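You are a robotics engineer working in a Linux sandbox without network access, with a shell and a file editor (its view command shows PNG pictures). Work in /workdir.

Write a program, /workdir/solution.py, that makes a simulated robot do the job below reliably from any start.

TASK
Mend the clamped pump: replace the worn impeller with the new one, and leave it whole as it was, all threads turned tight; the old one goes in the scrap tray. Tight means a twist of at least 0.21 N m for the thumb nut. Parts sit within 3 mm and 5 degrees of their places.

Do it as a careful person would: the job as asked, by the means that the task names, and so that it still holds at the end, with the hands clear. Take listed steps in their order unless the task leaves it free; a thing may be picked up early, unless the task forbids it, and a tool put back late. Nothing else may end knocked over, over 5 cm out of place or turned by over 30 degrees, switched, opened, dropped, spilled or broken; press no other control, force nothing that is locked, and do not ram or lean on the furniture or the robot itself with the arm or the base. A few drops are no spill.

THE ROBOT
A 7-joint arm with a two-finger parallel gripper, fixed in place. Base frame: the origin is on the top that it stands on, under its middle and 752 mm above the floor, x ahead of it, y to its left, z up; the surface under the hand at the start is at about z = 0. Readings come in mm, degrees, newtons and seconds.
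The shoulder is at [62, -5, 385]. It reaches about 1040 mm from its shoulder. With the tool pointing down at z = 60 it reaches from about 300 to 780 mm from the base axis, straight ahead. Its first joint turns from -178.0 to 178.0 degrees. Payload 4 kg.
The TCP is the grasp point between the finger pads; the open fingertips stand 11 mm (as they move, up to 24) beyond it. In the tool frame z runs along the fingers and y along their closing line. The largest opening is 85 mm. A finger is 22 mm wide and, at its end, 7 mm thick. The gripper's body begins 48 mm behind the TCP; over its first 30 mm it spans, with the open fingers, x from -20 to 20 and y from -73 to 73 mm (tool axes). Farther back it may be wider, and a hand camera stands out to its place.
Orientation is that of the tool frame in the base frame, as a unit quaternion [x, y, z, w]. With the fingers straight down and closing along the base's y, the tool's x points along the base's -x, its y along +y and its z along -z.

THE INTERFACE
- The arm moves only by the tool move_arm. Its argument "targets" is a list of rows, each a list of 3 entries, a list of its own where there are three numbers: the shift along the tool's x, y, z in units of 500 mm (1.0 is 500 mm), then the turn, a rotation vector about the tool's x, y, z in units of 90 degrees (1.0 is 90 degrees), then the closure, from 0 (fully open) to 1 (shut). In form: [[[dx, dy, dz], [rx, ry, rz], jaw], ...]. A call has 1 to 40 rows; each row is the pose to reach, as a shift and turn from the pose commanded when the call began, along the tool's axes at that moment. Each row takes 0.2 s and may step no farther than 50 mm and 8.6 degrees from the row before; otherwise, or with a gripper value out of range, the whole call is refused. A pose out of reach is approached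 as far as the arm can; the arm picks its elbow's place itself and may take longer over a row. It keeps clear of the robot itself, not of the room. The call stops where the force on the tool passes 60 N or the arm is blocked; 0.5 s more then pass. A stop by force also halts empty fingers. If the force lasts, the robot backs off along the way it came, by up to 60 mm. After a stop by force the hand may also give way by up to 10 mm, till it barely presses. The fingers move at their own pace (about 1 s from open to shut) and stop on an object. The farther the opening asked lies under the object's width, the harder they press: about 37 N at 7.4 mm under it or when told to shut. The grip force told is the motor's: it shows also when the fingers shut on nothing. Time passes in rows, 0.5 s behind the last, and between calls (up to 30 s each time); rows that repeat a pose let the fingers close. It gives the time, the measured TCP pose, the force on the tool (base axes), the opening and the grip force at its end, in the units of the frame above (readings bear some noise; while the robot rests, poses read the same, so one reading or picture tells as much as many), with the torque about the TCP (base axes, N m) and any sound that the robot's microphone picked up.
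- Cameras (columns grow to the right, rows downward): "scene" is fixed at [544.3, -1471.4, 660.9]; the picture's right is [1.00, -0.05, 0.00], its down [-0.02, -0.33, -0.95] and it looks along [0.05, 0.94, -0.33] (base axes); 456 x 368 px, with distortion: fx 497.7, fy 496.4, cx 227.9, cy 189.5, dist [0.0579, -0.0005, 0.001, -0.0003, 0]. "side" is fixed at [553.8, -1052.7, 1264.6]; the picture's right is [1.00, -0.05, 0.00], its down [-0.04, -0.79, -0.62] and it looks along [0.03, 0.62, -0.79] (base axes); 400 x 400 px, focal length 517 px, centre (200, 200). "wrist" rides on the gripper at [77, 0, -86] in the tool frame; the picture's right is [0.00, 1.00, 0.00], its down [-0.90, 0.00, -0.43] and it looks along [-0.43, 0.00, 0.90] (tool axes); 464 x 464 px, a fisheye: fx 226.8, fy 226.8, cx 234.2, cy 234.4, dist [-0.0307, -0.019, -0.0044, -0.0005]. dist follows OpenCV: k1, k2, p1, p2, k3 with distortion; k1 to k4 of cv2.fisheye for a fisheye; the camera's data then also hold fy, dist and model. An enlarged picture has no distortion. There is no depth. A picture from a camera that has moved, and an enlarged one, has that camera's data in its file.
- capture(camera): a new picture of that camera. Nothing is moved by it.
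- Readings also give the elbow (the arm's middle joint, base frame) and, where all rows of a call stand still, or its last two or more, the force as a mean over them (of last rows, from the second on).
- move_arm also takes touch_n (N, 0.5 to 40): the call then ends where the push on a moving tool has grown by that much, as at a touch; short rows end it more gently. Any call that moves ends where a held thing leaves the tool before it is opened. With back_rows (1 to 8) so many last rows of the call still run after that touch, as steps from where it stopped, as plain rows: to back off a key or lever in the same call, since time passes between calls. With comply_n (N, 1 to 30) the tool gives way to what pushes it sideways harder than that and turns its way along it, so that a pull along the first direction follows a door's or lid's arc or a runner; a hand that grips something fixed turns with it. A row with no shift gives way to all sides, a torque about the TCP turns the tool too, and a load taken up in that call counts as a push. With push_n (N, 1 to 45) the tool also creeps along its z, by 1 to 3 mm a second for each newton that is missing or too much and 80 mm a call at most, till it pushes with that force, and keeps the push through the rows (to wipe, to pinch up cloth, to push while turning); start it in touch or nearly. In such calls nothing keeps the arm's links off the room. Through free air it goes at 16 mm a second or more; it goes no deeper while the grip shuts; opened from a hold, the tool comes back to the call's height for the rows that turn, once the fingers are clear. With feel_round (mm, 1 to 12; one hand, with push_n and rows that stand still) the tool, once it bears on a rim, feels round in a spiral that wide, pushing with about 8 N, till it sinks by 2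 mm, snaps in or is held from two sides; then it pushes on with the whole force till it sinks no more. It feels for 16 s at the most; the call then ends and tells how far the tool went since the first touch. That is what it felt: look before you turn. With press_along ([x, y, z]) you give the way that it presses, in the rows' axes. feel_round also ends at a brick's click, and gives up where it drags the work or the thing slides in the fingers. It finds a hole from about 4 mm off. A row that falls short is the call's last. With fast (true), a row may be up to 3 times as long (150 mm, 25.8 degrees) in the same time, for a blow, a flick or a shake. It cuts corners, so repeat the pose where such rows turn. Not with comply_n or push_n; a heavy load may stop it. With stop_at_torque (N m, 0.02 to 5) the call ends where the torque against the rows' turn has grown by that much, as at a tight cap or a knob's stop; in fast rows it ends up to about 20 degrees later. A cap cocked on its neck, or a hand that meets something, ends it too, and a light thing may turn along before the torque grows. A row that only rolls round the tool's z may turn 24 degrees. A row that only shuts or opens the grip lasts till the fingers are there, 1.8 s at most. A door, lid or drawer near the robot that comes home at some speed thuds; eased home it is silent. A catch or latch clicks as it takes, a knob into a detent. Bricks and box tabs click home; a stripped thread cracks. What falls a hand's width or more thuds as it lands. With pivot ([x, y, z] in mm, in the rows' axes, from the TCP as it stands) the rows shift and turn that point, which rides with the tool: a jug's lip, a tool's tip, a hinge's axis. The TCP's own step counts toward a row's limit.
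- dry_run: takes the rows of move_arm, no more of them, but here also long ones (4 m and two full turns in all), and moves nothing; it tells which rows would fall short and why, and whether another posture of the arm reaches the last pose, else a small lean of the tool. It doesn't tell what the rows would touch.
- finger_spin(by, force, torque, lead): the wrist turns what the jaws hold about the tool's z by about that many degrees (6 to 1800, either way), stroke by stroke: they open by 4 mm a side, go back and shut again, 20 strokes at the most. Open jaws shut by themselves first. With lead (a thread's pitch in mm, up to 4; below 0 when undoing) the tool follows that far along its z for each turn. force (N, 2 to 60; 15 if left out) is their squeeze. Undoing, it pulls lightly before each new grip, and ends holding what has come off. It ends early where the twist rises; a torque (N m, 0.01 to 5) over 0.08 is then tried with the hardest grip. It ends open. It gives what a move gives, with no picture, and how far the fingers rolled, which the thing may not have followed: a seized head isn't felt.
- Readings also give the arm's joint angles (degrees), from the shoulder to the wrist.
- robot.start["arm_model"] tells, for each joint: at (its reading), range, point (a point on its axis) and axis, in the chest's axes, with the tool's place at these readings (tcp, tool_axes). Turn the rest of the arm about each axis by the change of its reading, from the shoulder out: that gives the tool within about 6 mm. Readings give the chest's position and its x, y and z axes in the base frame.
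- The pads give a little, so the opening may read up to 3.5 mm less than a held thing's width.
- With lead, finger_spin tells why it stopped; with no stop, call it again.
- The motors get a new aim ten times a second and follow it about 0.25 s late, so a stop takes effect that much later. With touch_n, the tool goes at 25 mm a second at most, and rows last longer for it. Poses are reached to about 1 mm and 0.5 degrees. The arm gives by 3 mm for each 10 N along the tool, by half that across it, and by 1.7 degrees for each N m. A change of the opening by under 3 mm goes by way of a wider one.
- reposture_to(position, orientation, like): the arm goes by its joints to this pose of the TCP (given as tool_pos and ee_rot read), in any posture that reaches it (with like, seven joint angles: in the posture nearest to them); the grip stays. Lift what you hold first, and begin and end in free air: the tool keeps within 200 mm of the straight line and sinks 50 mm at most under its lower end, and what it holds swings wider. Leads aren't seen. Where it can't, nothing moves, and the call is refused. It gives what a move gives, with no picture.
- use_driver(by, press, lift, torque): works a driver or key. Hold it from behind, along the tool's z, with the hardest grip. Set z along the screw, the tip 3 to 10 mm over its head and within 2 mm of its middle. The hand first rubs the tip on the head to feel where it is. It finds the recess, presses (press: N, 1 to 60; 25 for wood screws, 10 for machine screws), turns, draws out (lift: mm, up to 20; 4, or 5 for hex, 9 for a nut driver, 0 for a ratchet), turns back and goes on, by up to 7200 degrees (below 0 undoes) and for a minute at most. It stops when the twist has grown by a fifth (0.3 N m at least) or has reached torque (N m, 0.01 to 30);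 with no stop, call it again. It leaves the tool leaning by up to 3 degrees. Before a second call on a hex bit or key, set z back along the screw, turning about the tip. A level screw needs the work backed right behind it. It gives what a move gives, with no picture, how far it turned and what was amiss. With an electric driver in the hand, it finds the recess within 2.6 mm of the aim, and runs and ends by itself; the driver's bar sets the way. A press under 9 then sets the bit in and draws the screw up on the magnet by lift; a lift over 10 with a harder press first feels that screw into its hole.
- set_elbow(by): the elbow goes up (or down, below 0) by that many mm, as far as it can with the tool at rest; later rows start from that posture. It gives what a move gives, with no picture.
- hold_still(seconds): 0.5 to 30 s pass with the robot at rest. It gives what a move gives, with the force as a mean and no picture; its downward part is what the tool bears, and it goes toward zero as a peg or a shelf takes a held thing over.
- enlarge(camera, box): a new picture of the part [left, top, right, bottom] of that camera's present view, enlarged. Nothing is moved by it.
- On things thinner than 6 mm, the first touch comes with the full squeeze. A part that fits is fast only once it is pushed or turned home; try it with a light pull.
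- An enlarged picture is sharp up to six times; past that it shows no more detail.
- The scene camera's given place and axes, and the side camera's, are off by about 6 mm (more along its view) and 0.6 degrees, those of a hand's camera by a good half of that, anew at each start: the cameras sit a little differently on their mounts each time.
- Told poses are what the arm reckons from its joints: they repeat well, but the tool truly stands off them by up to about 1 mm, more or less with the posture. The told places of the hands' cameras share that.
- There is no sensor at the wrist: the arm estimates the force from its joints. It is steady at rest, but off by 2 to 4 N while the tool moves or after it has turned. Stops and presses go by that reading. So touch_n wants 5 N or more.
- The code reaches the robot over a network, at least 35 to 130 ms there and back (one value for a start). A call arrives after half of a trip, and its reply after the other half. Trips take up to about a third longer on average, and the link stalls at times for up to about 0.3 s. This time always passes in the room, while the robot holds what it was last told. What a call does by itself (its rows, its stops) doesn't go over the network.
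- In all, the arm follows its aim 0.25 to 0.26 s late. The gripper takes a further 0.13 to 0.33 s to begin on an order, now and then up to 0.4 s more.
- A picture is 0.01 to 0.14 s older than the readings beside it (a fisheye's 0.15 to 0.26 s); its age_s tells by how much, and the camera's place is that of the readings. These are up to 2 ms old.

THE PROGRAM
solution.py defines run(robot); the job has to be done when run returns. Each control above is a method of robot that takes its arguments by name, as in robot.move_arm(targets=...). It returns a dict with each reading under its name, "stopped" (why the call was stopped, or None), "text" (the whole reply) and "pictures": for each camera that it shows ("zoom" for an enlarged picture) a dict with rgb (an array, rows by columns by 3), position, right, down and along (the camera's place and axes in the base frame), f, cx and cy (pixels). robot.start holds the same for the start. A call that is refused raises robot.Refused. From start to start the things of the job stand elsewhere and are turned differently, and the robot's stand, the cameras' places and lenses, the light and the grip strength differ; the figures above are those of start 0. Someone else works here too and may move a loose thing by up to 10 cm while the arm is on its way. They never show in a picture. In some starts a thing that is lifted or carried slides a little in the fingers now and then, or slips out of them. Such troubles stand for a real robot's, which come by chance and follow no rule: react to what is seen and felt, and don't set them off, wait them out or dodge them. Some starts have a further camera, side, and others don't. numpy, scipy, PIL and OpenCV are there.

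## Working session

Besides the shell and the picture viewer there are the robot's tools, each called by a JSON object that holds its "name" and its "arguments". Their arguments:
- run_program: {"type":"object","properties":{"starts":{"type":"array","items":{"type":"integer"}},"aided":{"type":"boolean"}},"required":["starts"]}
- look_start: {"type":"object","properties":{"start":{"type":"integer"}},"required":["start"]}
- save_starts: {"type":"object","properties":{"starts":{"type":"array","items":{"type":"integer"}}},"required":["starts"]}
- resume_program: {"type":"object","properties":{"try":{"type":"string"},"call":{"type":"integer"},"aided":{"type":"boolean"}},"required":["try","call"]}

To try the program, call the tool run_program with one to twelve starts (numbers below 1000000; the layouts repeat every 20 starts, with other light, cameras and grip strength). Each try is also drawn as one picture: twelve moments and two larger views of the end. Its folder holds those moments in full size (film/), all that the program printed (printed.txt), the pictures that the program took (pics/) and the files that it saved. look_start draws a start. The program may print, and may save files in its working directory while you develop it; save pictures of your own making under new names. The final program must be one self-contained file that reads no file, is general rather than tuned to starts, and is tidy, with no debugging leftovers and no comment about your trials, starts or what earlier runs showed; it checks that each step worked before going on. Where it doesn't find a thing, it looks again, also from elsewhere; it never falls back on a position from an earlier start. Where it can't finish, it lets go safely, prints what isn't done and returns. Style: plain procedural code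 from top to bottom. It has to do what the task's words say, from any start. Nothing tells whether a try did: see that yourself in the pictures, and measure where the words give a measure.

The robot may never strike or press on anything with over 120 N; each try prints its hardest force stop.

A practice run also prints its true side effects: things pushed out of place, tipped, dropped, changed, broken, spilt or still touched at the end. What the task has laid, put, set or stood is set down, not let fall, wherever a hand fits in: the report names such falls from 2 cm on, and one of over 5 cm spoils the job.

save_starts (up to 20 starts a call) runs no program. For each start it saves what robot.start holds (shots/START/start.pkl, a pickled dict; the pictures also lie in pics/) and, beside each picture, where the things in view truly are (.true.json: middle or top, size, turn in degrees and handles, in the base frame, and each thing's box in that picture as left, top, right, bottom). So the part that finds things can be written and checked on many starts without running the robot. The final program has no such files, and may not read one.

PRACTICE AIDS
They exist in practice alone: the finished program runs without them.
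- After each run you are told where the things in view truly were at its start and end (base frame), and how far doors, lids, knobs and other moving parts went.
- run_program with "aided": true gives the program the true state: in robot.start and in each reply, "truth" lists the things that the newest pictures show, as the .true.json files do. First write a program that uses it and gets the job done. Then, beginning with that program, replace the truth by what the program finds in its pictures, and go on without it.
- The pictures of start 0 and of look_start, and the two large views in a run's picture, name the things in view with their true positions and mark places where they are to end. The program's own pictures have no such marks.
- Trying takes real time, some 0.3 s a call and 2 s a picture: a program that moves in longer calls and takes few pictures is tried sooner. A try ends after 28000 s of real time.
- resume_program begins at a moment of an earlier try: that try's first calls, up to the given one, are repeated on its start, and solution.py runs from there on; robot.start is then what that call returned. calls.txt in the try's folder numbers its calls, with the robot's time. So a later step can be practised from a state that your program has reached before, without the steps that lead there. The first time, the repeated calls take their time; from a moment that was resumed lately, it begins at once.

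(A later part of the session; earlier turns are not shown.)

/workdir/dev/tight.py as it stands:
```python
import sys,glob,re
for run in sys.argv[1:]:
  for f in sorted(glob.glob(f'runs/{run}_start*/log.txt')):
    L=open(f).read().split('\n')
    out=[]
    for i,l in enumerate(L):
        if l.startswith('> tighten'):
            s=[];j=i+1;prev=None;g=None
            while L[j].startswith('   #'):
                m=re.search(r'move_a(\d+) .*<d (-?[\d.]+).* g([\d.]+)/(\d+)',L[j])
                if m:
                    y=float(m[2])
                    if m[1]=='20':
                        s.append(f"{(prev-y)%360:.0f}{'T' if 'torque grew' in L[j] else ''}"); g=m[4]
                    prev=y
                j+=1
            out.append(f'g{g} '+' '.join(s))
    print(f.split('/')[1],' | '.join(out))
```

```bash
cd /workdir; cat src/5_handle.py
```

```text
# ---------------------------------------------------------------- finding the pump

def stud(name):
    """The foot of this nut's stud."""
    return placed([STUD_OUT if name == "first nut" else -STUD_OUT, 0, 0], state["places"]["pump"])


def note_whole_pump(pose):
    state["places"].update({"pump": pose, "cover": pose, "worn impeller": pose})
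    for name in ("first nut", "second nut"):
        state["places"][name] = at_height(stud(name), COVER_TOP_Z), UNTURNED


def sight_pump():
    """The cover's rough pose if the hand camera sees it from here."""
    for guess in pump_candidates(wide_view()):
        picture = close_up("cover", guess, 20)
        pose = search(picture, OUTLINE["cover"], guess, 15, yawed(guess[1], "cover", 12))
        pose, quality = refine(picture, OUTLINE["cover"], pose, np.array([4, 4, 2, 0.3, 0.3, 3]))
        if quality > 0.5:
            return at_height(pose[0], DECK_Z), turn(tilt_and_yaw(pose[1])[1] * UP)
    return None


def with_post_behind(pose):
    """The pump's pose, turned by half if need be so that the long side of its foot plate is at -y."""
    x, y, _ = placed(state["cells"][state["filled"][0]], invert(pose)).T
    sides = np.sign(y[(abs(x) < 65) & (abs(y) > 62) & (abs(y) < 85)])
    return pose if sides.sum() <= 0 else (pose[0], pose[1] * turn(180 * UP))


def find_pump():
    """Find the pump, then measure it and the hand camera's mounting from several sides."""
    pose = sight_pump()
    take_posture()
    home = azimuth(tool()[0])
    for swing in (0, 30, -30, 60, -60, 100, -100, 140, -140):
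        if pose is None and RIGHTMOST < home + swing < LEFTMOST:
            travel(viewpoint(SHOULDER + 560 * direction(home + swing), 400.0))
            rest()
            pose = sight_pump()
        if pose is not None:
            note_whole_pump(pose)
            pictures = []
            for z, twist, back in ((370, 0, CAMERA_OUT), (315, 95, 0), (265, 0, CAMERA_OUT), (258, -95, 0)):
                travel(viewpoint(pose[0], z, twist + swing / 10, back))
                rest()
                wide_view()
                pictures.append(raw_close_up("cover", pose, 12))
            pose = calibrate(pictures, pose)
        if pose is not None:
            note_whole_pump(with_post_behind(pose))
            note_place("pump", state["places"]["pump"])
            return
    raise Stuck("the pump was not found")


# ---------------------------------------------------------------- finding the loose things

def on_pump(pose):
    return pose[0][2] > DECK_Z - 30


def tray_in(picture):
    """The pose of the tray's floor if all of the tray shows in this wide view."""
    for _, points in patches(picture, "tray"):
        middle, (length, width), angle = cv2.minAreaRect(points.astype(np.float32))
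        if width > length:
            length, width, angle = width, length, angle + 90
        if 150 < length < 185 and 120 < width < 155:
            pose, eye = (at_height(middle, TRAY_FLOOR_Z), turn(angle * UP)), picture["position"]
            rays = surface("tray", pose) - eye
            shown = (eye + rays * (PATCH["tray"][0] - eye[2]) / rays[:, 2:])[:, :2].astype(np.float32)
            return at_height(2 * pose[0][:2] - cv2.minAreaRect(shown)[0], TRAY_FLOOR_Z), pose[1]
    return None


def on_ground(place):
    """The point under the place on the mat, on the pump's foot plate or on the tray's floor."""
    for name, (low, high, z) in PLATFORMS.items():
        if name in state["places"]:
            local = placed(place, invert(state["places"][name]))[:2]
            if ((local > low) & (local < high)).all():
                return at_height(place, z)
    return at_height(place, 0)


def guesses_in(picture, name, last):
    """Rough poses at which this wide view may show the part, the nearest to its last place first."""
    kind, pump = KIND[name], state["places"]["pump"]
    guesses = [(on_ground(place), UNTURNED) for place, _ in patches(picture, name)]
    if name in state["places"] and level_distance(last[0], pump[0]) < 200:
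        if kind == "cover":
            guesses.append(raised(pump, 20))
        else:
            level = COVER_TOP_Z if kind == "nut" else DECK_Z + 8
            guesses += [(place, UNTURNED) for place, _ in patches(picture, name, level)]
    return sorted(guesses, key=lambda guess: level_distance(guess[0], last[0]))[:3]


def fit_perched_cover(pictures):
    """The pose of the cover if it lies in some way on the studs, or None."""
    pump = state["places"]["pump"]
    guesses = [compose(pump, (z * UP, turn([rock, dip, 0]))) for dip in (0, 12, -12)
               for rock in range(-60, 61, 12) for z in (38, 12)]
    for picture in pictures:
        pose = fit_freely(picture, "cover", [pump] + guesses, 45)
        if pose is not None:
            return pose
    return None


def fit_tumbled(pictures, name, place):
    """The pose of a part that lies in any way near the place, or None. Its edges tell which face is up."""
    kind = KIND[name]
    pose = fit_silhouettes(pictures, kind, place, look_alikes(name))
    if pose is None or abs(lowest(kind, pose) - place[2]) > 40:
        return None
    if 60 < tilt_angle(pose[1]) < 120:
        return pose
    face_up = pose if tilt_angle(pose[1]) < 90 else turned_over(kind, pose)
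    level = turned_about(face_up, WAIST[kind] * UP, turn(-tilt_and_yaw(face_up[1])[0]))
    for picture in pictures:
        seen = fit_freely(picture, kind, [face_up, level], 8)
        if seen is not None:
            return raised(seen, max(0.0, -lowest(kind, seen)))
    if kind == "cover":
        return pose if tilt_angle(pose[1]) > 90 else turned_over(kind, pose)
    return pose if 35 < tilt_angle(pose[1]) < 145 else None


def examine(name, guess):
    """Look at a place from three sides; the pose of the part if it lies there, or None."""
    kind, pictures = KIND[name], []
    state["jaw"] = 0.0
    for twist in (100, -100, 0):
        go_and_look(viewpoint(guess[0], guess[0][2] + 110 + RADIUS[kind], twist, 10))
        pictures.append(close_up(kind, guess, 40))
    if kind == "cover" and on_pump(guess):
        return fit_perched_cover(pictures)
    return fit_tumbled(pictures, name, guess[0])


def is_another(name, pose):
    """Whether what was seen at the pose is the other part of the same kind, by its colour or its place."""
    if name == "worn impeller":
        if saturation_of(close_up("impeller", pose), "impeller", pose) > state["worn_saturation"] + 0.15:
            return True
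    return any(other != name and KIND[other] == KIND[name] and np.linalg.norm(pose[0] - known[0]) < 10
               for other, known in state["places"].items())


def part_in(picture, name, last, examined):
    """The pose of a part that shows in this wide view: the likeliest patch that proves to be it."""
    kind, guesses = KIND[name], guesses_in(picture, name, last)
    for guess in guesses:
        pose = None if on_pump(guess) else fit_upright(close_up(kind, guess, 25), kind, guess[0], 25)
        if pose is not None and not is_another(name, pose):
            return pose
    for guess in guesses:
        if all(np.linalg.norm(guess[0] - place) > 25 for place in examined):
            examined.append(guess[0])
            pose = examine(name, guess)
            if pose is not None and not is_another(name, pose):
                return pose
    return None


def look_for(name):
    """Find a loose thing: from here, then from over where it was, then from all round the pump."""
    pump = state["places"]["pump"]
    last, examined = state["places"].get(name, pump), []
    views = [viewpoint(last[0], 320.0, twist) for twist in (0, 100, -100)]
    views += [viewpoint(pump[0] + out * direction(azimuth(pump[0]) + angle), 340.0, twist) for out, angle, twist
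              in ((230, 70, 70), (230, -70, -70), (230, -130, -60), (230, 130, 60), (450, 110, 0), (450, -110, 0))]
    for view in ([state["aim"]] if tool()[0][2] > 200 else []) + views:
        go_and_look(view)
        picture = wide_view()
        pose = tray_in(picture) if name == "tray" else part_in(picture, name, last, examined)
        if pose is not None:
            note_place(name, pose)
            return pose
    raise Stuck(f"the {name} was not found")


# ---------------------------------------------------------------- picking up

def tips_over(hand, width, z):
    """The pose of the hand, raised if need be so that the open fingertips stay over this height."""
    corners = placed([[x, y * (width / 2 + 14), FINGERTIP] for x in (-11, 11) for y in (-1, 1)], hand)
    return raised(hand, max(0.0, z - corners[:, 2].min()))


def alike(a, b):
    """Whether two poses of the hand are turned in much the same way."""
    return (a[1] * b[1].inv()).magnitude() < np.radians(35)


def grasp_for(name, pose, failed, planned=None):
    """The hand's pose and the width for as square a grip as there is room for.

    It shuns grips like the failed ones, and keeps to the planned one if it can.
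    """
    kind, options = KIND[name], []
    floor = lowest(kind, pose)
    for rank, (point, width, headings, most, tip_z) in enumerate(GRIPS[kind]):
        for heading in headings:
            for lean in range(-most, most + 1, 10):
                way = np.sin(np.radians(lean)) * direction(heading) - np.cos(np.radians(lean)) * UP
                if way[:2] @ point[:2] < 1 and pose[1].apply(way)[2] < -0.45:
                    hand = compose(pose, tips_over((point - PAD * way, facing(heading, lean)), width, tip_z))
                    cost = abs(lean) + max(0, abs(lean) - 60) + 20 * (lean != 0) + 40 * (rank > 0)
                    cost += sum(50 for other in failed if alike(hand, other))
                    cost += 60 * (planned is not None and not alike(hand, planned))
                    options.append((cost, tips_over(hand, width, floor + 2), width))
    return best_hand(options, floor, name)


def take_hold(name, pose, width):
    """Shut the fingers on the part that is at this pose; open them again if it isn't between them."""
    set_jaw(1.0)
    if not has_width(width):
        rest(loaded=True)
    if not has_width(width):
        set_jaw(jaw_for(max(width, state["reading"]["finger_gap"]) + 16))
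        return False
    state["held"], state["grip"] = name, compose(invert(tool()), pose)
    del state["places"][name]
    return True


def held_pose():
    return compose(tool(), state["grip"])


def let_go(room=14.0):
    state["places"][state["held"]], state["held"] = held_pose(), None
    set_jaw(jaw_for(state["reading"]["finger_gap"] + room))


def draw_off(clear_z):
    """Lift the held part gently until its foot is at this height; let go of it if it doesn't come."""
    name = state["held"]
    for _ in range(4):
        goal = within_reach(raised(state["aim"], max(3.0, clear_z - lowest(KIND[name], held_pose()))))
        if follow(line(state["aim"], goal, 5.0), touch_n=20):
            return
        if state["reading"]["ft_force"][2] < -25:
            break
    let_go()
    raise Stuck(f"the {name} does not come off")


def look_again(name, pose):
    """The part's pose as seen from just over it, or None if it is no longer there."""
    kind = KIND[name]
    if on_pump(pose):
        return pose
    rest()
    picture = close_up(kind, pose, 18)
    if tilt_angle(pose[1]) > 25:
        there = evidence(picture, kind, [])[silhouette(picture, kind, pose) > 0]
        return pose if there.size and (there > -1).mean() > 0.4 else None
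    return fit_upright(picture, kind, pose[0], 18) or fit_freely(picture, kind, [pose], 8)


def pick_up(name):
    """Grip a loose part and lift it clear."""
    pose, failed = state["places"][name], []
    for _ in range(8):
        grasp, width = grasp_for(name, pose, failed)
        state["jaw"] = jaw_for(width + 16)
        travel(raised(grasp, 55, -grasp[1].apply(UP)))
        lift_elbow()
        seen = look_again(name, pose)
        if seen is None:
            pose, failed = look_for(name), []
            continue
        pose, planned = seen, grasp
        note_place(name, pose)
        grasp, width = grasp_for(name, pose, failed, planned)
        if np.linalg.norm(grasp[0] - planned[0]) > 12 or not alike(grasp, planned):
            continue
        back = -grasp[1].apply(UP)
        if (settle(raised(grasp, 24, back)) and lower(grasp, 10, past=0, up=back) < 2.0
                and take_hold(name, pose, width)):
            draw_off(STUD_TOP_Z + 10 if on_pump(pose) else lowest(KIND[name], pose) + 15)
            return
        failed.append(grasp)
        move(within_reach(raised(grasp, 55, back)), 10.0)
        if on_pump(pose):
            pose = look_for(name)
    raise Stuck(f"the {name} could not be gripped")


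def askew():
    """The angle between the held part's axis and the fingers."""
    return 180 - tilt_angle(state["grip"][1])


def check_grip():
    """Measure how the held part now sits in the fingers; tell whether it could be made out."""
    kind = KIND[state["held"]]
    rest()
    pads, closing = placed(PAD * UP, invert(state["grip"])), tool()[1].apply([0, 1, 0])
    guesses = [raised(turned_about(held_pose(), pads, turn(pivot * closing)), -slide)
               for pivot in (0, 8, -8, 16, -16, 25, -25) for slide in (0, 5, 10)]
    pose = fit_freely(close_up(kind, held_pose(), 10), kind, guesses, 8)
    if pose is None:
        return False
    grip = compose(invert(tool()), pose)
    if abs(grip[0][1]) > 2.5 or np.linalg.norm(placed(pads, grip) - PAD * UP) > 14:
        return False
    state["grip"] = grip
    return True


# ---------------------------------------------------------------- setting down

def placing_hand(place):
    """The pose of the hand that sets the held part down at the place, as upright as there is room for."""
    kind, width, options = KIND[state["held"]], state["reading"]["finger_gap"], []
    righting = -tilt_of((facing(0) * state["grip"][1]).apply(UP) + [1e-6, 0, 0])
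    angle = np.linalg.norm(righting)
    for lean in [angle, *np.arange(0.0, min(angle, MAX_LEAN), 10.0)]:
        for heading in azimuth(place) + np.arange(-120, 121, 15):
            rotation = turn(heading * UP) * turn(righting * lean / angle) * facing(0)
            for out in (-15, 15):
                rotation = within_reach((place + out * direction(azimuth(place)), rotation))[1]
            part = compose((0 * UP, rotation), state["grip"])
            hand = place - at_height(placed(WAIST[kind] * UP, part), lowest(kind, part)), rotation
            tilt = tilt_angle(part[1])
            cost = tilt if tilt < TIPPING[kind] else 3 * TIPPING[kind] + abs(tilt - 90) + 90 * (tilt > 97)
            options.append((cost, tips_over(hand, width, place[2] + 0.5), width))
    return best_hand(options, place[2])[0]


def hover_over(place):
    """Carry the held part to just over the place; the pose of the hand that sets it down there."""
    hand = placing_hand(place)
    travel(raised(hand, 55))
    lift_elbow()
    if askew() < 55 and check_grip():
        hand = placing_hand(place)
        travel(raised(hand, 55))
    return hand


def put_down(hand, place, slack):
    """Lower the held part and let go, if it bears no more than slack over the place; tell whether it did."""
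    name = state["held"]
    if lower(hand, 7, past=8, near=2) > slack + askew() / 15:
        rise(40)
        return False
    pose = raised(held_pose(), place[2] - lowest(KIND[name], held_pose()))
    let_go()
    rise(55, 15.0)
    if tilt_angle(pose[1]) < 8:
        note_place(name, (at_height(pose[0], place[2]), turn(tilt_and_yaw(pose[1])[1] * UP)))
    else:
        look_for(name)
    return True


def park():
    """Set the held part down on a free spot of the mat."""
    for slack in (4.5, 14, 14, 20):
        spot = free_spot(state["held"], 150 if askew() < 12 else 300)
        if put_down(hover_over(spot), spot, slack):
            return
        state["felt"].append(spot + drum(45, 0, 45))
    raise Stuck(f"the {state['held']} could not be set down")
```

```bash
cd /workdir; cat src/6_job.py
```

```text
# ---------------------------------------------------------------- taking the pump apart

def spiral(pose, axis, angle, climb):
    """Poses that turn the hand about a vertical axis and lift it by climb on the way."""
    count = int(abs(angle) / 8.0) + 1
    turns = [(share, turn(share * angle * UP)) for share in np.arange(1, count + 1) / count]
    return [(axis + spin.apply(pose[0] - axis) + share * climb * UP, spin * pose[1]) for share, spin in turns]


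def roll(angle, shut, end):
    """Shut or open the fingers round a nut, roll the hand by the angle, and go on to the end pose."""
    path = rolling(angle, 23.0)
    path += line(path[-1], end, 10.0)
    if not follow(path, [1.0 if shut else jaw_for(NUT_WIDTH + 11)] * len(path), loaded=shut):
        raise Stuck("the hand was stopped while turning a nut")


def nut_hand(name, z, twist):
    """The pose of the hand on a nut whose foot is at this height of its stud."""
    return at_height(stud(name), z + NUT_GRIP_Z + PAD), facing(azimuth(stud(name)) + twist)


def unscrew(name):
    """Turn a nut off its stud, pulling lightly after each stroke to feel whether it is free."""
    z = np.clip(state["places"][name][0][2], COVER_TOP_Z, THREAD_Z)
    state["jaw"] = jaw_for(NUT_WIDTH + 11)
    hand = nut_hand(name, z, -STROKE / 2)
    travel(raised(hand, 35))
    if not settle(raised(hand, 18)) or lower(hand, 10, past=0) > 2.0:
        raise Stuck(f"the fingers do not fit round the {name}")
    for _ in range(16):
        z = min(z + PITCH * STROKE / 360, THREAD_Z + 1)
        hand = nut_hand(name, z, STROKE / 2)
        roll(STROKE, True, raised(hand, 4))
        if not has_width(NUT_WIDTH):
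            raise Slipped(f"the {name} slipped out of the fingers")
        if tool()[0][2] - hand[0][2] > 2.4:
            state["held"], state["grip"] = name, compose(invert(hand), (at_height(stud(name), z), UNTURNED))
            del state["places"][name]
            draw_off(STUD_TOP_Z + 12)
            return
        follow([hand], loaded=True)
        roll(-STROKE, False, nut_hand(name, z, -STROKE / 2))
    raise Stuck(f"the {name} does not come off its thread")


def take(name):
    """Take a part from wherever it is."""
    place, rotation = state["places"][name]
    on_stud = level_distance(place, stud(name)) < 3 and DECK_Z < place[2] < STUD_TOP_Z - 2
    if KIND[name] == "nut" and on_stud and tilt_angle(rotation) < 10:
        unscrew(name)
    else:
        pick_up(name)


def fetch(name):
    """End up holding a part squarely from above, setting it down and taking it anew if need be."""
    for _ in range(6):
        take(name)
        if askew() < 12 and has_width(GRIPS[KIND[name]][0][1]):
            return
        park()
    raise Stuck(f"the {name} could not be gripped from above")


def take_off(name):
    take(name)
    park()


def measure(name):
    """Look straight down on the worn impeller to learn its colour and how the hexagonal shaft is turned."""
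    pump = state["places"]["pump"]
    state["jaw"] = jaw_for(50)
    for twist in (0, 50, -50, 100, -100):
        travel(viewpoint(pump[0], 262, twist, 65))
        rest()
        picture = close_up("impeller", pump, 11)
        pose = fit_upright(picture, "impeller", pump[0], 5)
        if pose is not None:
            state["shaft"] = state["places"][name] = pump[0], pose[1]
            state["worn_saturation"] = saturation_of(picture, "impeller", pose)
            return
    raise Stuck(f"the {name} was not seen on its shaft")


def spot_in_tray():
    """A place on the tray's floor, off its middle if that is near the robot or the pump, or far away."""
    pump = state["places"]["pump"]
    spots = placed([[x, y, 0] for x in (0, -10, 10, -20, 20) for y in (0, -10, 10)], state["places"]["tray"])
    out = level_distance(spots, SHOULDER)
    merit = np.minimum(out, 280) - np.maximum(out, 690) + np.minimum(level_distance(spots, pump[0]), 170)
    return spots[merit.argmax()]


def tray_is_in_place():
    rim = placed(level_grid(31 * UP, 1.0, 0.05) * [70, 55, 1], state["places"]["tray"])
    mat, red = ground_shares(wide_view(), rim)
    return mat < 0.01 < red


def lies_in_tray(name):
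    """Whether the part that was just set down is seen there with the tray all round it."""
    pose = look_again(name, state["places"][name]) or look_for(name)
    mat, red = ground_shares(wide_view(), pose[0] + drum(RADIUS[KIND[name]] + 8, 0, 10)[None])
    return mat < 0.03 and red > 0.2 and lowest(KIND[name], pose) < 12


def scrap(name):
    for _ in range(6):
        if not state["held"]:
            fetch(name)
        spot = spot_in_tray()
        hand = hover_over(spot)
        if tray_is_in_place() and put_down(hand, spot, 14) and lies_in_tray(name):
            return
        look_for("tray")
    raise Stuck(f"the {name} could not be put in the tray")


# ---------------------------------------------------------------- putting it together

def upright_hand(place, heading):
    """The pose of the hand, with about this heading, that stands the held part upright at the place."""
    rotation = facing(heading)
    rotation = turn(-tilt_of((rotation * state["grip"][1]).apply(UP))) * rotation
    return place - rotation.apply(state["grip"][0]), rotation


def seating_hand(seat):
    """The pose of the hand that has the held part on its seat, turned to match shaft or studs."""
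    kind, ahead = KIND[state["held"]], azimuth(seat[0])
    if kind == "nut":
        return upright_hand(seat[0], ahead + STROKE / 2)
    yaw = tilt_and_yaw(upright_hand(seat[0], ahead)[1] * state["grip"][1])[1]
    return upright_hand(seat[0], ahead + wrap(tilt_and_yaw(seat[1])[1] - yaw, 180 if kind == "cover" else 60))


def slide_on(seat, top_z, force):
    """Lower the held part to its seat over a shaft or studs that end at top_z, trying small offsets."""
    name, length = state["held"], top_z - seat[0][2]
    if level_distance(held_pose()[0], seat[0]) > 3:
        travel(raised(seating_hand(seat), STUD_TOP_Z + 25 - seat[0][2]))
        lift_elbow()
    lower(raised(seating_hand(seat), length + 10), 10, past=0)
    for nudge in [0 * UP] * 2 + [size * direction(angle) for size in (1.1, 2.2) for angle in (0, 180, 90, 270)]:
        if not check_grip() or askew() > 15:
            raise Slipped(f"the {name} has shifted in the fingers")
        hand = seating_hand(seat)
        hand = placed(nudge, hand), hand[1]
        if settle(raised(hand, length + 4)) and abs(lower(hand, force, past=5, near=1.5)) < 2.0:
            return
        draw_off(top_z + 8)
    raise Stuck(f"the {name} does not go on")


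def confirm_seat(name, seat):
    """Draw back, and make sure with the camera that the part sits at the pose."""
    kind = KIND[name]
    state["places"][name] = seat
    rise(35)
    for twist in (None, 60, -60):
        if twist is not None:
            travel(viewpoint(seat[0], 275, twist, 55))
        rest()
        seen = fit_upright(close_up(kind, seat), kind, seat[0], 6)
        if seen is not None and level_distance(seen[0], seat[0]) < 2.2:
            return
    raise Stuck(f"the {name} is not seated")


def put_on(name):
    """Put the new impeller on its shaft, or the cover on its studs."""
    seat, top_z = (state["places"]["pump"], STUD_TOP_Z) if name == "cover" else (state["shaft"], SHAFT_TOP_Z)
    fetch(name)
    slide_on(seat, top_z, 15)
    let_go()
    confirm_seat(name, seat)


def start_thread(name):
    """Set the held nut on its stud and turn it under a light push until a pull no longer lifts it."""
    axis, advance = at_height(stud(name), THREAD_Z), PITCH * STROKE / 360
    for push in (1.5, 2.5, 3.5, 3.5):
        slide_on((axis, UNTURNED), STUD_TOP_Z, 10)
        bearing_z, pressed = tool()[0][2], raised(state["aim"], -push)
        follow([pressed] + spiral(pressed, axis, -STROKE, -advance), loaded=True)
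        turned = at_height(state["aim"][0], bearing_z - advance), state["aim"][1]
        follow([raised(turned, 4)], loaded=True)
        if tool()[0][2] - turned[0][2] < 2.4:
            follow([turned], loaded=True)
            let_go(11)
            move(nut_hand(name, THREAD_Z - advance, -STROKE / 2))
            return THREAD_Z - advance
        draw_off(STUD_TOP_Z + 12)
        follow(spiral(state["aim"], axis, STROKE, 0.0))
    raise Stuck(f"the {name} does not take its thread")


def tighten(name):
    """Turn the nut home, until it has twice withstood a fresh grip at once. Each stroke ends with a firm turn."""
    stands = 0
    for _ in range(10):
        roll(STROKE / 2 - present_twist(), False, nut_hand(name, COVER_TOP_Z, STROKE / 2))
        set_jaw(1.0)
        follow(rolling(40 - STROKE, 10.0), loaded=True, stop_at_torque=TIGHT_TORQUE)
        withstood = "torque" in (state["reading"]["stopped"] or "") and present_twist() > STROKE / 2 - 25
        follow(rolling(-40, 8.0), loaded=True)
        stands += withstood and has_width(NUT_WIDTH)
        if stands == 2:
            set_jaw(jaw_for(NUT_WIDTH + 14))
            return
    raise Stuck(f"the {name} does not get tight")


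def screw_on(name):
    fetch(name)
    z, advance = start_thread(name), PITCH * STROKE / 360
    while z - advance > COVER_TOP_Z + 0.3:
        roll(STROKE, False, nut_hand(name, z, STROKE / 2))
        z -= advance
        roll(-STROKE, True, nut_hand(name, z, -STROKE / 2))
    tighten(name)
    confirm_seat(name, (at_height(stud(name), COVER_TOP_Z), UNTURNED))


# ---------------------------------------------------------------- the job

def begin(robot):
    state.clear()
    state.update(robot=robot, reading=robot.start, jaw=0.0, held=None, places={}, felt=[], mount_error=np.zeros(6),
                 cells=level_grid(0 * UP, MAP_HALF, CELL), layers=np.arange(0.0, TALLEST, 20.0))
    state["aim"] = tool()
    state["camera"] = labelled(robot.start["pictures"]["wrist"])
    state["filled"] = np.ones((len(state["layers"]), *state["cells"].shape[:2]), bool)
    for picture in robot.start["pictures"].values():
        carve(picture)


def find(name):
    """Find a thing; a loose one is then looked at once more from above."""
    if name == "pump":
        find_pump()
    else:
        go_and_look(viewpoint(look_for(name)[0], 320.0))
        look_for(name)


def recover(name):
    """Get back to empty fingers and a known place for the part, so that its step can begin anew."""
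    if state["held"]:
        draw_off(STUD_TOP_Z + 10 if on_pump(held_pose()) else 30)
        park()
    else:
        set_jaw(jaw_for(max(40, state["reading"]["finger_gap"] + 8)))
        travel(within_reach(raised(state["aim"], 40)))
        look_for(name)


def carry_out(step, name):
    """Do a step, beginning it anew after a mishap; None if it is done, else what stands in the way."""
    patience, trouble = 10, None
    while patience > 0:
        try:
            if trouble is not None and step not in (find, measure):
                recover(name)
            step(name)
            return None
        except (Slipped, Stuck, state["robot"].Refused) as mishap:
            trouble = str(mishap)
            patience -= 1 if isinstance(mishap, Slipped) else 3
    return trouble


def empty_hand():
    """Set down what the hand still holds: on a free spot, or else on whatever is below it."""
    try:
        recover(state["held"])
    except Stuck:
        if state["held"]:
            lower(raised(state["aim"], -lowest(KIND[state["held"]], held_pose())), 7)
            let_go()


def withdraw():
    """Take the hand clear, with nothing left in it."""
    try:
        if state["held"]:
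            empty_hand()
        set_jaw(jaw_for(max(40, state["reading"]["finger_gap"])))
        rise(80, 20.0)
    except (Slipped, Stuck, state["robot"].Refused) as mishap:
        print(f"The hand is not clear: {mishap}.")


def run(robot):
    steps = [(find, "pump"), (find, "new impeller"), (find, "tray"),
             (take_off, "first nut"), (take_off, "second nut"), (take_off, "cover"),
             (measure, "worn impeller"), (scrap, "worn impeller"),
             (put_on, "new impeller"), (put_on, "cover"), (screw_on, "first nut"), (screw_on, "second nut")]
    begin(robot)
    for done, (step, name) in enumerate(steps):
        trouble = carry_out(step, name)
        if trouble is not None:
            left = ", ".join(f"{step.__name__.replace('_', ' ')} the {name}" for step, name in steps[done:])
            print(f"Stopped: {trouble}. Not done: {left}.")
            break
    else:
        print("The pump is whole with its new impeller, and the worn one is in the scrap tray.")
    withdraw()
```

```bash
cd /workdir; grep -nE "refine|mount|sight_pump|Stuck|^>" runs/040_start2019/log.txt | head -90 | cut -c1-170; cat dev/fits.py; cat dev/util.py; cat dev/build.sh; cat dev/trace.py 2>/dev/null | head -120; ls dev
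```

```text
1:> find (pump) #0 t=0.0 real=0
2:  . refine pic2 cover (([518.1 -138.4 168.2] <u 135.0 t0.3,-0.0>) 0.61)
3:= sight_pump () -> ([518.1 -138.4 172.0] <u 135.0 t0.0,0.0>)
13:  . refine pic7 cover (([517.8 -142.4 174.6] <u 135.0 t0.7,0.7>) 0.67)
14:  . refine pic11 cover (([517.1 -146.1 161.2] <u 134.9 t-0.1,0.1>) 0.73)
15:  . refine pic15 cover (([517.7 -142.4 174.8] <u 134.9 t0.7,0.9>) 0.45)
16:= mount [0. 0. 0. 0. 0. 0.]
21:  . refine pic26 cover (([517.0 -143.2 161.2] <u 134.9 t0.1,0.2>) 0.75)
22:= sight_pump () -> ([517.0 -143.2 172.0] <u 134.9 t0.0,0.0>)
31:  . refine pic30 cover (([517.7 -142.5 175.1] <u 134.9 t0.8,1.1>) 0.68)
32:  . refine pic34 cover (([518.0 -143.3 168.2] <u 134.9 t-0.1,0.2>) 0.53)
33:  . refine pic38 cover (([518.3 -142.8 171.6] <u 134.9 t0.9,0.1>) 0.54)
34:  . refine pic42 cover (([518.2 -150.2 172.3] <u 135.0 t-0.1,0.1>) 0.44)
35:= mount [0. 0. 0. 0. 0. 0.]
38:  . refine pic46 cover (([518.9 -142.7 161.8] <u 134.9 t0.1,0.1>) 0.73)
39:= sight_pump () -> ([518.9 -142.7 172.0] <u 134.9 t0.0,0.0>)
48:  . refine pic50 cover (([518.6 -142.9 176.7] <u 134.9 t0.2,-0.4>) 0.74)
49:  . refine pic54 cover (([517.2 -145.7 161.8] <u 134.9 t-0.1,0.1>) 0.73)
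50:  . refine pic58 cover (([517.1 -142.3 174.1] <u 134.9 t1.6,2.7>) 0.53)
51:  . refine pic62 cover (([518.5 -149.8 172.2] <u 134.9 t0.0,-0.2>) 0.47)
52:= mount [0. 0. 0. 0. 0. 0.]
55:  . refine pic66 cover (([516.0 -149.3 166.9] <u 135.0 t0.1,0.3>) 0.72)
56:= sight_pump () -> ([516.0 -149.3 172.0] <u 135.0 t0.0,0.0>)
65:  . refine pic70 cover (([518.8 -142.8 176.6] <u 135.0 t0.8,-0.3>) 0.49)
66:= mount [0. 0. 0. 0. 0. 0.]
69:! find Stuck the pump was not found
70:> find (pump) #85 t=111.8 real=206
80:  . refine pic100 cover (([519.5 -143.6 162.8] <u 135.0 t0.2,0.2>) 0.71)
81:= sight_pump () -> ([519.5 -143.6 172.0] <u 135.0 t0.0,0.0>)
90:  . refine pic104 cover (([517.9 -143.2 177.1] <u 134.9 t0.1,0.0>) 0.71)
91:  . refine pic108 cover (([517.9 -142.6 170.4] <u 135.0 t-0.3,-0.2>) 0.52)
92:  . refine pic112 cover (([517.7 -143.8 172.2] <u 135.0 t-0.8,1.1>) 0.44)
93:= mount [0. 0. 0. 0. 0. 0.]
96:  . refine pic120 cover (([517.8 -142.9 162.0] <u 134.9 t0.1,0.0>) 0.74)
97:= sight_pump () -> ([517.8 -142.9 172.0] <u 134.9 t0.0,0.0>)
106:  . refine pic124 cover (([517.7 -141.9 174.6] <u 134.9 t2.3,0.3>) 0.64)
107:  . refine pic128 cover (([517.2 -146.3 161.7] <u 134.9 t-0.2,0.1>) 0.73)
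108:  . refine pic132 cover (([517.9 -143.8 172.8] <u 135.1 t-1.1,0.5>) 0.42)
109:= mount [0. 0. 0. 0. 0. 0.]
112:  . refine pic140 cover (([516.9 -140.3 164.4] <u 135.0 t0.2,0.1>) 0.68)
113:= sight_pump () -> ([516.9 -140.3 172.0] <u 135.0 t0.0,0.0>)
122:  . refine pic144 cover (([516.8 -142.6 173.9] <u 134.9 t0.7,1.2>) 0.62)
123:  . refine pic148 cover (([517.1 -141.8 172.0] <u 134.9 t0.1,-0.0>) 0.48)
124:= mount [0. 0. 0. 0. 0. 0.]
125:! find Stuck the pump was not found
126:> find (pump) #156 t=197.2 real=351
127:  . refine pic158 cover (([519.8 -149.5 172.4] <u 135.0 t0.0,0.1>) 0.43)
133:  . refine pic165 cover (([518.4 -142.7 161.6] <u 134.9 t0.2,0.2>) 0.76)
134:= sight_pump () -> ([518.4 -142.7 172.0] <u 134.9 t0.0,0.0>)
143:  . refine pic169 cover (([518.1 -143.4 176.7] <u 134.9 t-0.6,-0.2>) 0.74)
144:  . refine pic173 cover (([516.9 -146.1 161.4] <u 134.9 t-0.2,0.1>) 0.73)
145:  . refine pic177 cover (([518.7 -143.2 172.9] <u 134.8 t0.1,-0.2>) 0.43)
146:= mount [0. 0. 0. 0. 0. 0.]
149:  . refine pic185 cover (([535.6 -97.8 169.6] <u 167.9 t0.2,0.1>) 0.20)
150:  . refine pic186 cover (([517.0 -143.2 161.8] <u 135.0 t0.1,0.2>) 0.70)
151:= sight_pump () -> ([517.0 -143.2 172.0] <u 135.0 t0.0,0.0>)
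160:  . refine pic190 cover (([517.4 -142.5 175.0] <u 134.8 t1.0,1.4>) 0.66)
161:  . refine pic194 cover (([517.3 -145.8 161.8] <u 134.9 t-0.1,0.1>) 0.51)
162:  . refine pic198 cover (([517.8 -143.0 171.3] <u 134.9 t0.7,0.8>) 0.54)
163:  . refine pic202 cover (([519.4 -148.5 169.4] <u 135.0 t0.2,0.0>) 0.54)
165:= mount [ 1.69  3.62 -9.37  0.05 -0.    0.13]
167:> find (new impeller) #202 t=249.1 real=442
168:> look_for (new impeller) #202 t=249.1 real=442
172:  . refine pic206 impeller (([579.0 -291.3 -0.6] <u -18.4 t-0.1,-0.2>) 0.86)
173:  . refine pic206 ? (([577.9 -290.3 -3.6] <u -3.7 t1.6,1.8>) 0.47)
178:> look_for (new impeller) #208 t=256.5 real=453
182:  . refine pic212 impeller (([578.5 -291.4 0.7] <u -18.8 t0.1,0.1>) 0.99)
183:  . refine pic212 ? (([578.2 -291.2 -3.1] <u -19.7 t1.7,2.1>) 0.63)
186:> find (tray) #212 t=258.2 real=460
187:> look_for (tray) #212 t=258.2 real=460
202:> look_for (tray) #229 t=288.8 real=500
207:> take_off (first nut) #232 t=290.5 real=504
208:> unscrew (first nut) #232 t=290.5 real=504
246:> draw_off (227.00) #268 t=391.2 real=639
248:> park () #269 t=392.4 real=641
254:  . refine pic273 nut (([510.5 49.6 49.7] <u -88.6 t0.4,-2.4>) 0.81)
255:  . refine pic273 ? (([510.2 50.3 53.9] <u -89.1 t2.9,3.8>) 0.39)
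261:> put_down (([510.7 50.3 32.1] <d 6.3 t-0.3,2.4>) [510.0 50.0 0.0] 4.50) #274 t=400.7 real=655
267:> take_off (second nut) #277 t=408.0 real=663
268:> unscrew (second nut) #277 t=408.0 real=663
301:> draw_off (227.00) #308 t=510.3 real=797
303:> park () #309 t=511.4 real=798
308:  . refine pic312 nut (([459.1 -329.5 52.9] <u -129.1 t0.1,-0.6>) 0.85)
309:  . refine pic312 ? (([456.1 -327.1 52.5] <u -129.0 t4.8,4.8>) 0.34)
315:> put_down (([461.5 -330.7 29.3] <d -39.5 t-0.0,0.6>) [460.0 -330.0 0.0] 4.50) #313 t=518.6 real=810
321:> take_off (cover) #316 t=526.0 real=818
322:> pick_up (cover) #316 t=526.0 real=818
335:> draw_off (225.00) #324 t=538.8 real=828
337:> park () #325 t=541.6 real=831
342:  . refine pic328 cover (([350.8 -240.3 54.2] <u 50.2 t0.4,0.1>) 1.00)
# fits.py out ncol files...   overlay of saved fits
from util import *
g=src('1','2')
ims=[]
for f in sys.argv[3:]:
    p,kind,guess,r,caller,truth=pickle.load(open(f,'rb'))
    im=overlay(g,p,kind,r[0],f"{f.split('/')[-2][4:]} {p.get('n')} {caller} {r[1]:.2f}") if kind in g['OUTLINE'] and not __import__('os').environ.get('RAW') else (255*(p['rgb']/255.)**.7).astype(np.uint8)
    ims.append(cv2.resize(im,(400,400),interpolation=cv2.INTER_AREA))
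grid(ims,int(sys.argv[2]),sys.argv[1])
import json, glob, pickle, numpy as np, cv2, sys
sys.path.insert(0,'/workdir'); sys.path.insert(0,'/workdir/dev')
from scipy.spatial.transform import Rotation as Rot
np.set_printoptions(precision=2, suppress=True, linewidth=170)
def load(f):
    f=f[:-4] if f.endswith('.png') else f
    p=json.load(open(f+'.json'))
    for k in ('position','right','down','along','dist'):
        if k in p: p[k]=np.array(p[k],float)
    p['rgb']=cv2.imread(f+'.png')[...,::-1].copy()
    return p
def corr(p,e):
    R=np.stack([p['right'],p['down'],p['along']],1)
    q=dict(p); q['position']=p['position']+R@e[:3]
    R=R@Rot.from_rotvec(e[3:6],degrees=True).as_matrix()
    q['right'],q['down'],q['along']=R.T
    return q
def grid(ims,ncol,out,g=1.0):
    ims=[(np.dstack([i]*3) if i.ndim==2 else i) for i in ims]
    h=max(i.shape[0] for i in ims); w=max(i.shape[1] for i in ims)
    ims=[np.pad(i,((0,h-i.shape[0]),(0,w-i.shape[1]),(0,0))) for i in ims]
    while len(ims)%ncol: ims.append(ims[0]*0)
    im=np.vstack([np.hstack(ims[i:i+ncol]) for i in range(0,len(ims),ncol)])
    im=(255*(np.clip(im,0,255)/255.)**g).astype(np.uint8)
    cv2.imwrite(out,im[...,::-1])
def src(*names):
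    g={}
    exec(''.join(open(f).read() for f in sorted(glob.glob('/workdir/src/[0-9]*.py')) if not names or f.split('/')[-1][0] in names),g)
    return g
def addtool(p,gap):
    Rc=np.stack([p['right'],p['down'],p['along']],1)
    a=np.radians(25.44); M=np.array([[0,1,0],[-np.cos(a),0,-np.sin(a)],[-np.sin(a),0,np.cos(a)]]).T
    R=Rot.from_matrix(Rc@M.T); p['tool']=(p['position']-R.apply([77.3,0,-85.5]),R); p['gap']=gap
    return p
def overlay(g,p,kind,pose,txt=''):
    im=(255*(p['rgb']/255.)**.75).astype(np.uint8)
    rows=g['visible_edges'](p,g['OUTLINE'][kind],pose)
    if len(rows):
      for u,v in g['edge_pixels'](p,rows,pose)[0]: cv2.circle(im,(int(round(u*8)),int(round(v*8))),7,(255,0,255),-1,cv2.LINE_AA,3)
    cv2.putText(im,txt,(3,14),0,0.5,(255,255,0),1)
    return im
# build.sh [final | extra-file]
cd /workdir; cat src/[0-9]*.py > solution.py
if [ "$1" != final ]; then cat dev/trace.py $1 >> solution.py; fi
python3 -c "import runpy; runpy.run_path('/workdir/solution.py')"


# ==== development tracing
import pickle as _pk, time as _time, sys as _sys
np.set_printoptions(precision=2, suppress=True, linewidth=200)
_T = {'n': 0, 'depth': 0, 't0': _time.time(), 'truth': None, 'fits': []}
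def _fmt(v):
    if isinstance(v, Rotation):
        up = UP if v.apply(UP)[2] > 0 else -UP
        t, y = tilt_and_yaw(v, up); return f"<{'u' if up[2]>0 else 'd'} {y:.1f} t{t[0]:.1f},{t[1]:.1f}>"
    if isinstance(v, dict): return f"pic{v.get('n','')}"
    if isinstance(v, np.ndarray): return '[' + ' '.join(f'{x:.1f}' for x in v.ravel()) + ']' if v.size < 8 else 'arr'
    if isinstance(v, (tuple, list)): return '(' + ' '.join(_fmt(x) for x in v) + ')' if len(v) < 5 else f'list{len(v)}'
    if isinstance(v, (float, np.floating)): return f'{v:.2f}'
    return 'fn' if callable(v) else str(v)
def _wrapf(name, enter=False, save=False):
    if name not in globals(): return
    f = globals()[name]
    def g(*a, **k):
        if save:
            _pk.dump({k_: v for k_, v in state.items() if k_ != 'robot'}, open(f"state_{_T['n']}.pkl", 'wb'))
        if enter: print(f"> {name} {_fmt(a)} #{_T['n']} t={state['reading']['t']} real={_time.time()-_T['t0']:.0f}")
        if name == 'fit_silhouettes': _pk.dump((a, _T['truth']), open(f"sil_{_T['n']}.pkl", 'wb'))
        try: r = f(*a, **k)
        except Exception as e:
            if enter: print(f"! {name} {type(e).__name__} {e}")
            raise
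        if r is not None: print(f"= {name} {_fmt(a) if not enter else ''} -> {_fmt(r)}")
        if name == 'check_grip':
            print('= grip', _fmt(state['grip']), 'part', _fmt(compose(tool(), state['grip'])), _truth(state['held']))
        if name == 'calibrate': print('= mount', state['mount_error'])
        return r
    g.__name__ = name; globals()[name] = g
def _truth(name):
    return [(t['name'], t['centre'], t['yaw'], t.get('tilt')) for t in _T['truth'] or [] if name and name.split()[-1] in t['name'] and 'centre' in t]
class _Robot:
    def __init__(s, r): s.r = r; s.start = r.start; s.Refused = r.Refused
    def __getattr__(s, n):
        def g(**k):
            r = getattr(s.r, n)(**k); _T['n'] += 1
            if r.get('pictures'):
                _T['truth'] = r.get('truth')
                for p in r['pictures'].values(): p['n'] = _T['n']
            if 'tool_pos' in r:
                extra = [l for l in r['text'].split('\n') if not l.startswith(('t:', 'tool_pos', 'ee_rot', 'ft_force', 'wrist_t', 'finger_gap', 'gripper_f', 'joint', 'chest', 'elbow', 'mean force'))]
                extra = ' | '.join(extra).replace("the force on the tool changed by as much as was asked; the commanded pose now lies on the row's line, as far along as the tool got", 'touch')
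                print(f"   #{_T['n']} {n[:6]}{len(k.get('targets', []))} t={r['t']} {_fmt((np.array(r['tool_pos']), Rotation.from_quat(r['ee_rot'])))} F{_fmt(np.array(r['ft_force']))} Tz{r['wrist_torque'][2]} g{r['finger_gap']}/{r['gripper_force']:.0f} q{np.round(r['joint angles']).astype(int).tolist()} ez{r['elbow'][2]:.0f} {extra}")
            return r
        return g
def _install():
    for n in ('find take_off measure scrap put_on screw_on recover tighten').split(): _wrapf(n, True, True)
    for n in ('look_for examine pick_up park unscrew slide_on put_down draw_off start_thread confirm_seat withdraw').split(): _wrapf(n, True)
    for n in ('sight_pump calibrate fit_upright check_grip lower free_spot tray_in tray_is_in_place lies_in_tray take_hold fit_freely fit_silhouettes grasp_for placing_hand guesses_in with_post_behind').split(): _wrapf(n)
    f = refine
    def g(picture, outline, pose, *a, **k):
        r = f(picture, outline, pose, *a, **k)
        kind = ([n for n, o in OUTLINE.items() if o is outline] + ['?'])[0]
        print(f"  . refine pic{picture.get('n')} {kind} {_fmt(r)}")
        if kind != '?': _pk.dump((picture, kind, pose, r, _sys._getframe(1).f_code.co_name, _T['truth']), open(f"fit_{picture.get('n', 0):04d}.pkl", 'wb'))
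        return r
    globals()['refine'] = g
_run = run
def run(robot):
    _install()
    import io, contextlib, traceback
    with open('log.txt', 'w', buffering=1) as f, contextlib.redirect_stdout(f):
        try: _run(_Robot(robot))
        except Exception: print('CRASH', traceback.format_exc())
    L = open('log.txt').read().split('\n')
    print('\n'.join([l[:110] for l in L if l[:1] not in ' >=!' or l.startswith(tuple('! '+n+' ' for n in 'find take_off measure scrap put_on screw_on recover'.split()))][-8:]))
    print('real time', round(_time.time() - _T['t0']))
def _resume(robot, file, n):
    _install(); _T['n'] = n
    state.update(_pk.load(open(file, 'rb'))); state['robot'] = _Robot(robot)
    if 'pump' in state:
        state['places']['pump'] = state.pop('pump'); state['camera'] = state.pop('first_picture'); state['felt'] = []
        note_place('pump', with_post_behind(state['places']['pump']))
audit.py
base.py
build.sh
cal1.py
cal2.py
cal3.py
ed.py
fits.py
geo.py
joints.py
map.py
mont.py
out.sh
res.py
res_tq.py
shots.py
stage.py
sum.sh
t.py
t1.py
t2.py
t3.py
t4.py
t5.py
t6.py
t7.py
t8.py
tight.py
trace.py
util.py
```

```bash
cd /workdir; python3 dev/audit.py 040; python3 dev/tight.py 040 | tail -30
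```

```text
040_start2000 Fmax (11.9, '#71', 'take_off (first nut)') {'look_for': 9, 'examine': 3, 'pick_up': 11, 'park': 6, 'slide_on': 6, 'draw_off': 13, 'tq': 4, 'touch': 6}
      ! screw_on Slipped the first nut slipped out of the fingers
      ! screw_on Slipped the second nut slipped out of the fingers
      ! screw_on Slipped the second nut slipped out of the fingers
040_start2001 Fmax (12.6, '#197', 'put_on (cover)') {'look_for': 4, 'examine': 0, 'pick_up': 6, 'park': 3, 'slide_on': 4, 'draw_off': 8, 'tq': 6, 'touch': 5}
040_start2002 Fmax (14.3, '#100', 'take_off (second nut)') {'look_for': 4, 'examine': 0, 'pick_up': 7, 'park': 4, 'slide_on': 4, 'draw_off': 9, 'tq': 5, 'touch': 7}
040_start2003 Fmax (9.0, '#305', 'screw_on (second nut)') {'look_for': 5, 'examine': 0, 'pick_up': 7, 'park': 4, 'slide_on': 4, 'draw_off': 9, 'tq': 4, 'touch': 6}
      put_on (new impeller) take_hold False
      put_on (new impeller) check_grip False
040_start2005 Fmax (12.0, '#61', 'take_off (first nut)') {'look_for': 4, 'examine': 0, 'pick_up': 6, 'park': 3, 'slide_on': 4, 'draw_off': 8, 'tq': 7, 'touch': 5}
040_start2006 Fmax (12.2, '#234', 'screw_on (first nut)') {'look_for': 4, 'examine': 0, 'pick_up': 6, 'park': 3, 'slide_on': 4, 'draw_off': 8, 'tq': 4, 'touch': 6}
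040_start2009 Fmax (14.3, '#68', 'take_off (first nut)') {'look_for': 6, 'examine': 1, 'pick_up': 9, 'park': 4, 'slide_on': 5, 'draw_off': 11, 'tq': 4, 'touch': 7}
      ! scrap Slipped the worn impeller slipped out of the fingers
      ! put_on Slipped the new impeller slipped out of the fingers
040_start2010 Fmax (11.9, '#105', 'take_off (second nut)') {'look_for': 5, 'examine': 0, 'pick_up': 6, 'park': 3, 'slide_on': 4, 'draw_off': 8, 'tq': 5, 'touch': 6}
040_start2011 Fmax (10.5, '#218', 'put_on (cover)') {'look_for': 5, 'examine': 0, 'pick_up': 6, 'park': 3, 'slide_on': 4, 'draw_off': 8, 'tq': 5, 'touch': 5}
040_start2014 Fmax (11.6, '#104', 'take_off (second nut)') {'look_for': 4, 'examine': 0, 'pick_up': 6, 'park': 3, 'slide_on': 4, 'draw_off': 8, 'tq': 6, 'touch': 5}
040_start2015 Fmax (12.6, '#74', 'take_off (first nut)') {'look_for': 10, 'examine': 2, 'pick_up': 13, 'park': 6, 'slide_on': 5, 'draw_off': 15, 'tq': 4, 'touch': 7}
      ! scrap Slipped the worn impeller slipped out of the fingers
      ! scrap Slipped the worn impeller slipped out of the fingers
      ! scrap Slipped the worn impeller slipped out of the fingers
      ! put_on Slipped the new impeller slipped out of the fingers
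      ! screw_on Slipped the second nut slipped out of the fingers
      screw_on (second nut) check_grip False
040_start2019 Fmax (12.8, '#299', 'take_off (second nut)') {'look_for': 5, 'examine': 0, 'pick_up': 7, 'park': 3, 'slide_on': 5, 'draw_off': 9, 'tq': 4, 'touch': 6}
      ! find Stuck the pump was not found
      ! find Stuck the pump was not found
      ! screw_on Slipped the second nut slipped out of the fingers
040_start2000 g46 180 17T 3T | g47 180 10T 8T
040_start2001 g48 88T 47T 18T 2T | g48 180 2T 0T
040_start2002 g48 180 21T 1T | g48 180 17T 180 101T 2T
040_start2003 g38 180 14T 179 1T | g38 180 180 4T 3T
040_start2005 g42 166T 3T 4T | g42 75T 67T 15T 16T
040_start2006 g41 180 13T 5T | g41 180 9T 8T
040_start2009 g37 180 14T 17T | g36 180 7T 6T
040_start2010 g36 180 19T 4T | g36 147T 15T 2T
040_start2011 g41 180 24T 8T | g42 169T 4T 7T
040_start2014 g39 180 2T 2T | g39 40T 89T 2T 5T
040_start2015 g38 180 16T 2T | g38 180 5T 11T
040_start2019 g44 180 16T 4T | g44 180 6T 7T
```

```bash
cd /workdir/dev; R=../runs/040_start2019; python3 fits.py /tmp/f.png 4 $R/fit_0007.pkl $R/fit_0011.pkl $R/fit_0015.pkl $R/fit_0042.pkl $R/fit_0190.pkl $R/fit_0194.pkl $R/fit_0198.pkl $R/fit_0202.pkl; cd ..; grep -h "= mount" runs/0[34]*/log.txt | grep -v "0. 0. 0. 0." | sort -u | python3 -c "
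import sys,numpy as np
a=np.array([[float(x) for x in l.split('[')[1].split(']')[0].split()] for l in sys.stdin]);print(len(a));print(a.mean(0),a.std(0),a.min(0),a.max(0));print(np.sort(a[:,2]))"
```

```text
72
[ 0.03180556  0.85666667 -0.28152778 -0.00333333 -0.00569444 -0.01041667] [1.68418982 2.33051377 4.21319114 0.1953558  0.2163127  0.20224736] [-3.47 -3.75 -9.37 -0.47 -0.43 -0.57] [4.11 6.89 8.9  0.44 0.58 0.4 ]
[-9.37 -9.12 -9.01 -8.38 -7.66 -7.57 -6.45 -5.99 -5.53 -5.4  -5.24 -4.85
 -4.49 -3.96 -3.68 -3.47 -3.35 -2.65 -2.62 -2.51 -2.16 -2.16 -1.82 -1.73
 -1.58 -1.43 -1.25 -1.15 -1.09 -0.82 -0.8  -0.77 -0.57 -0.47 -0.45 -0.41
 -0.08  0.1   0.22  0.46  0.59  0.82  0.97  0.99  1.25  1.26  1.42  1.46
  1.48  1.6   1.66  1.69  1.79  2.09  2.37  2.96  2.98  3.21  3.36  3.67
  4.45  4.58  4.58  4.6   4.62  5.63  6.06  6.19  6.52  6.7   8.54  8.9 ]
```

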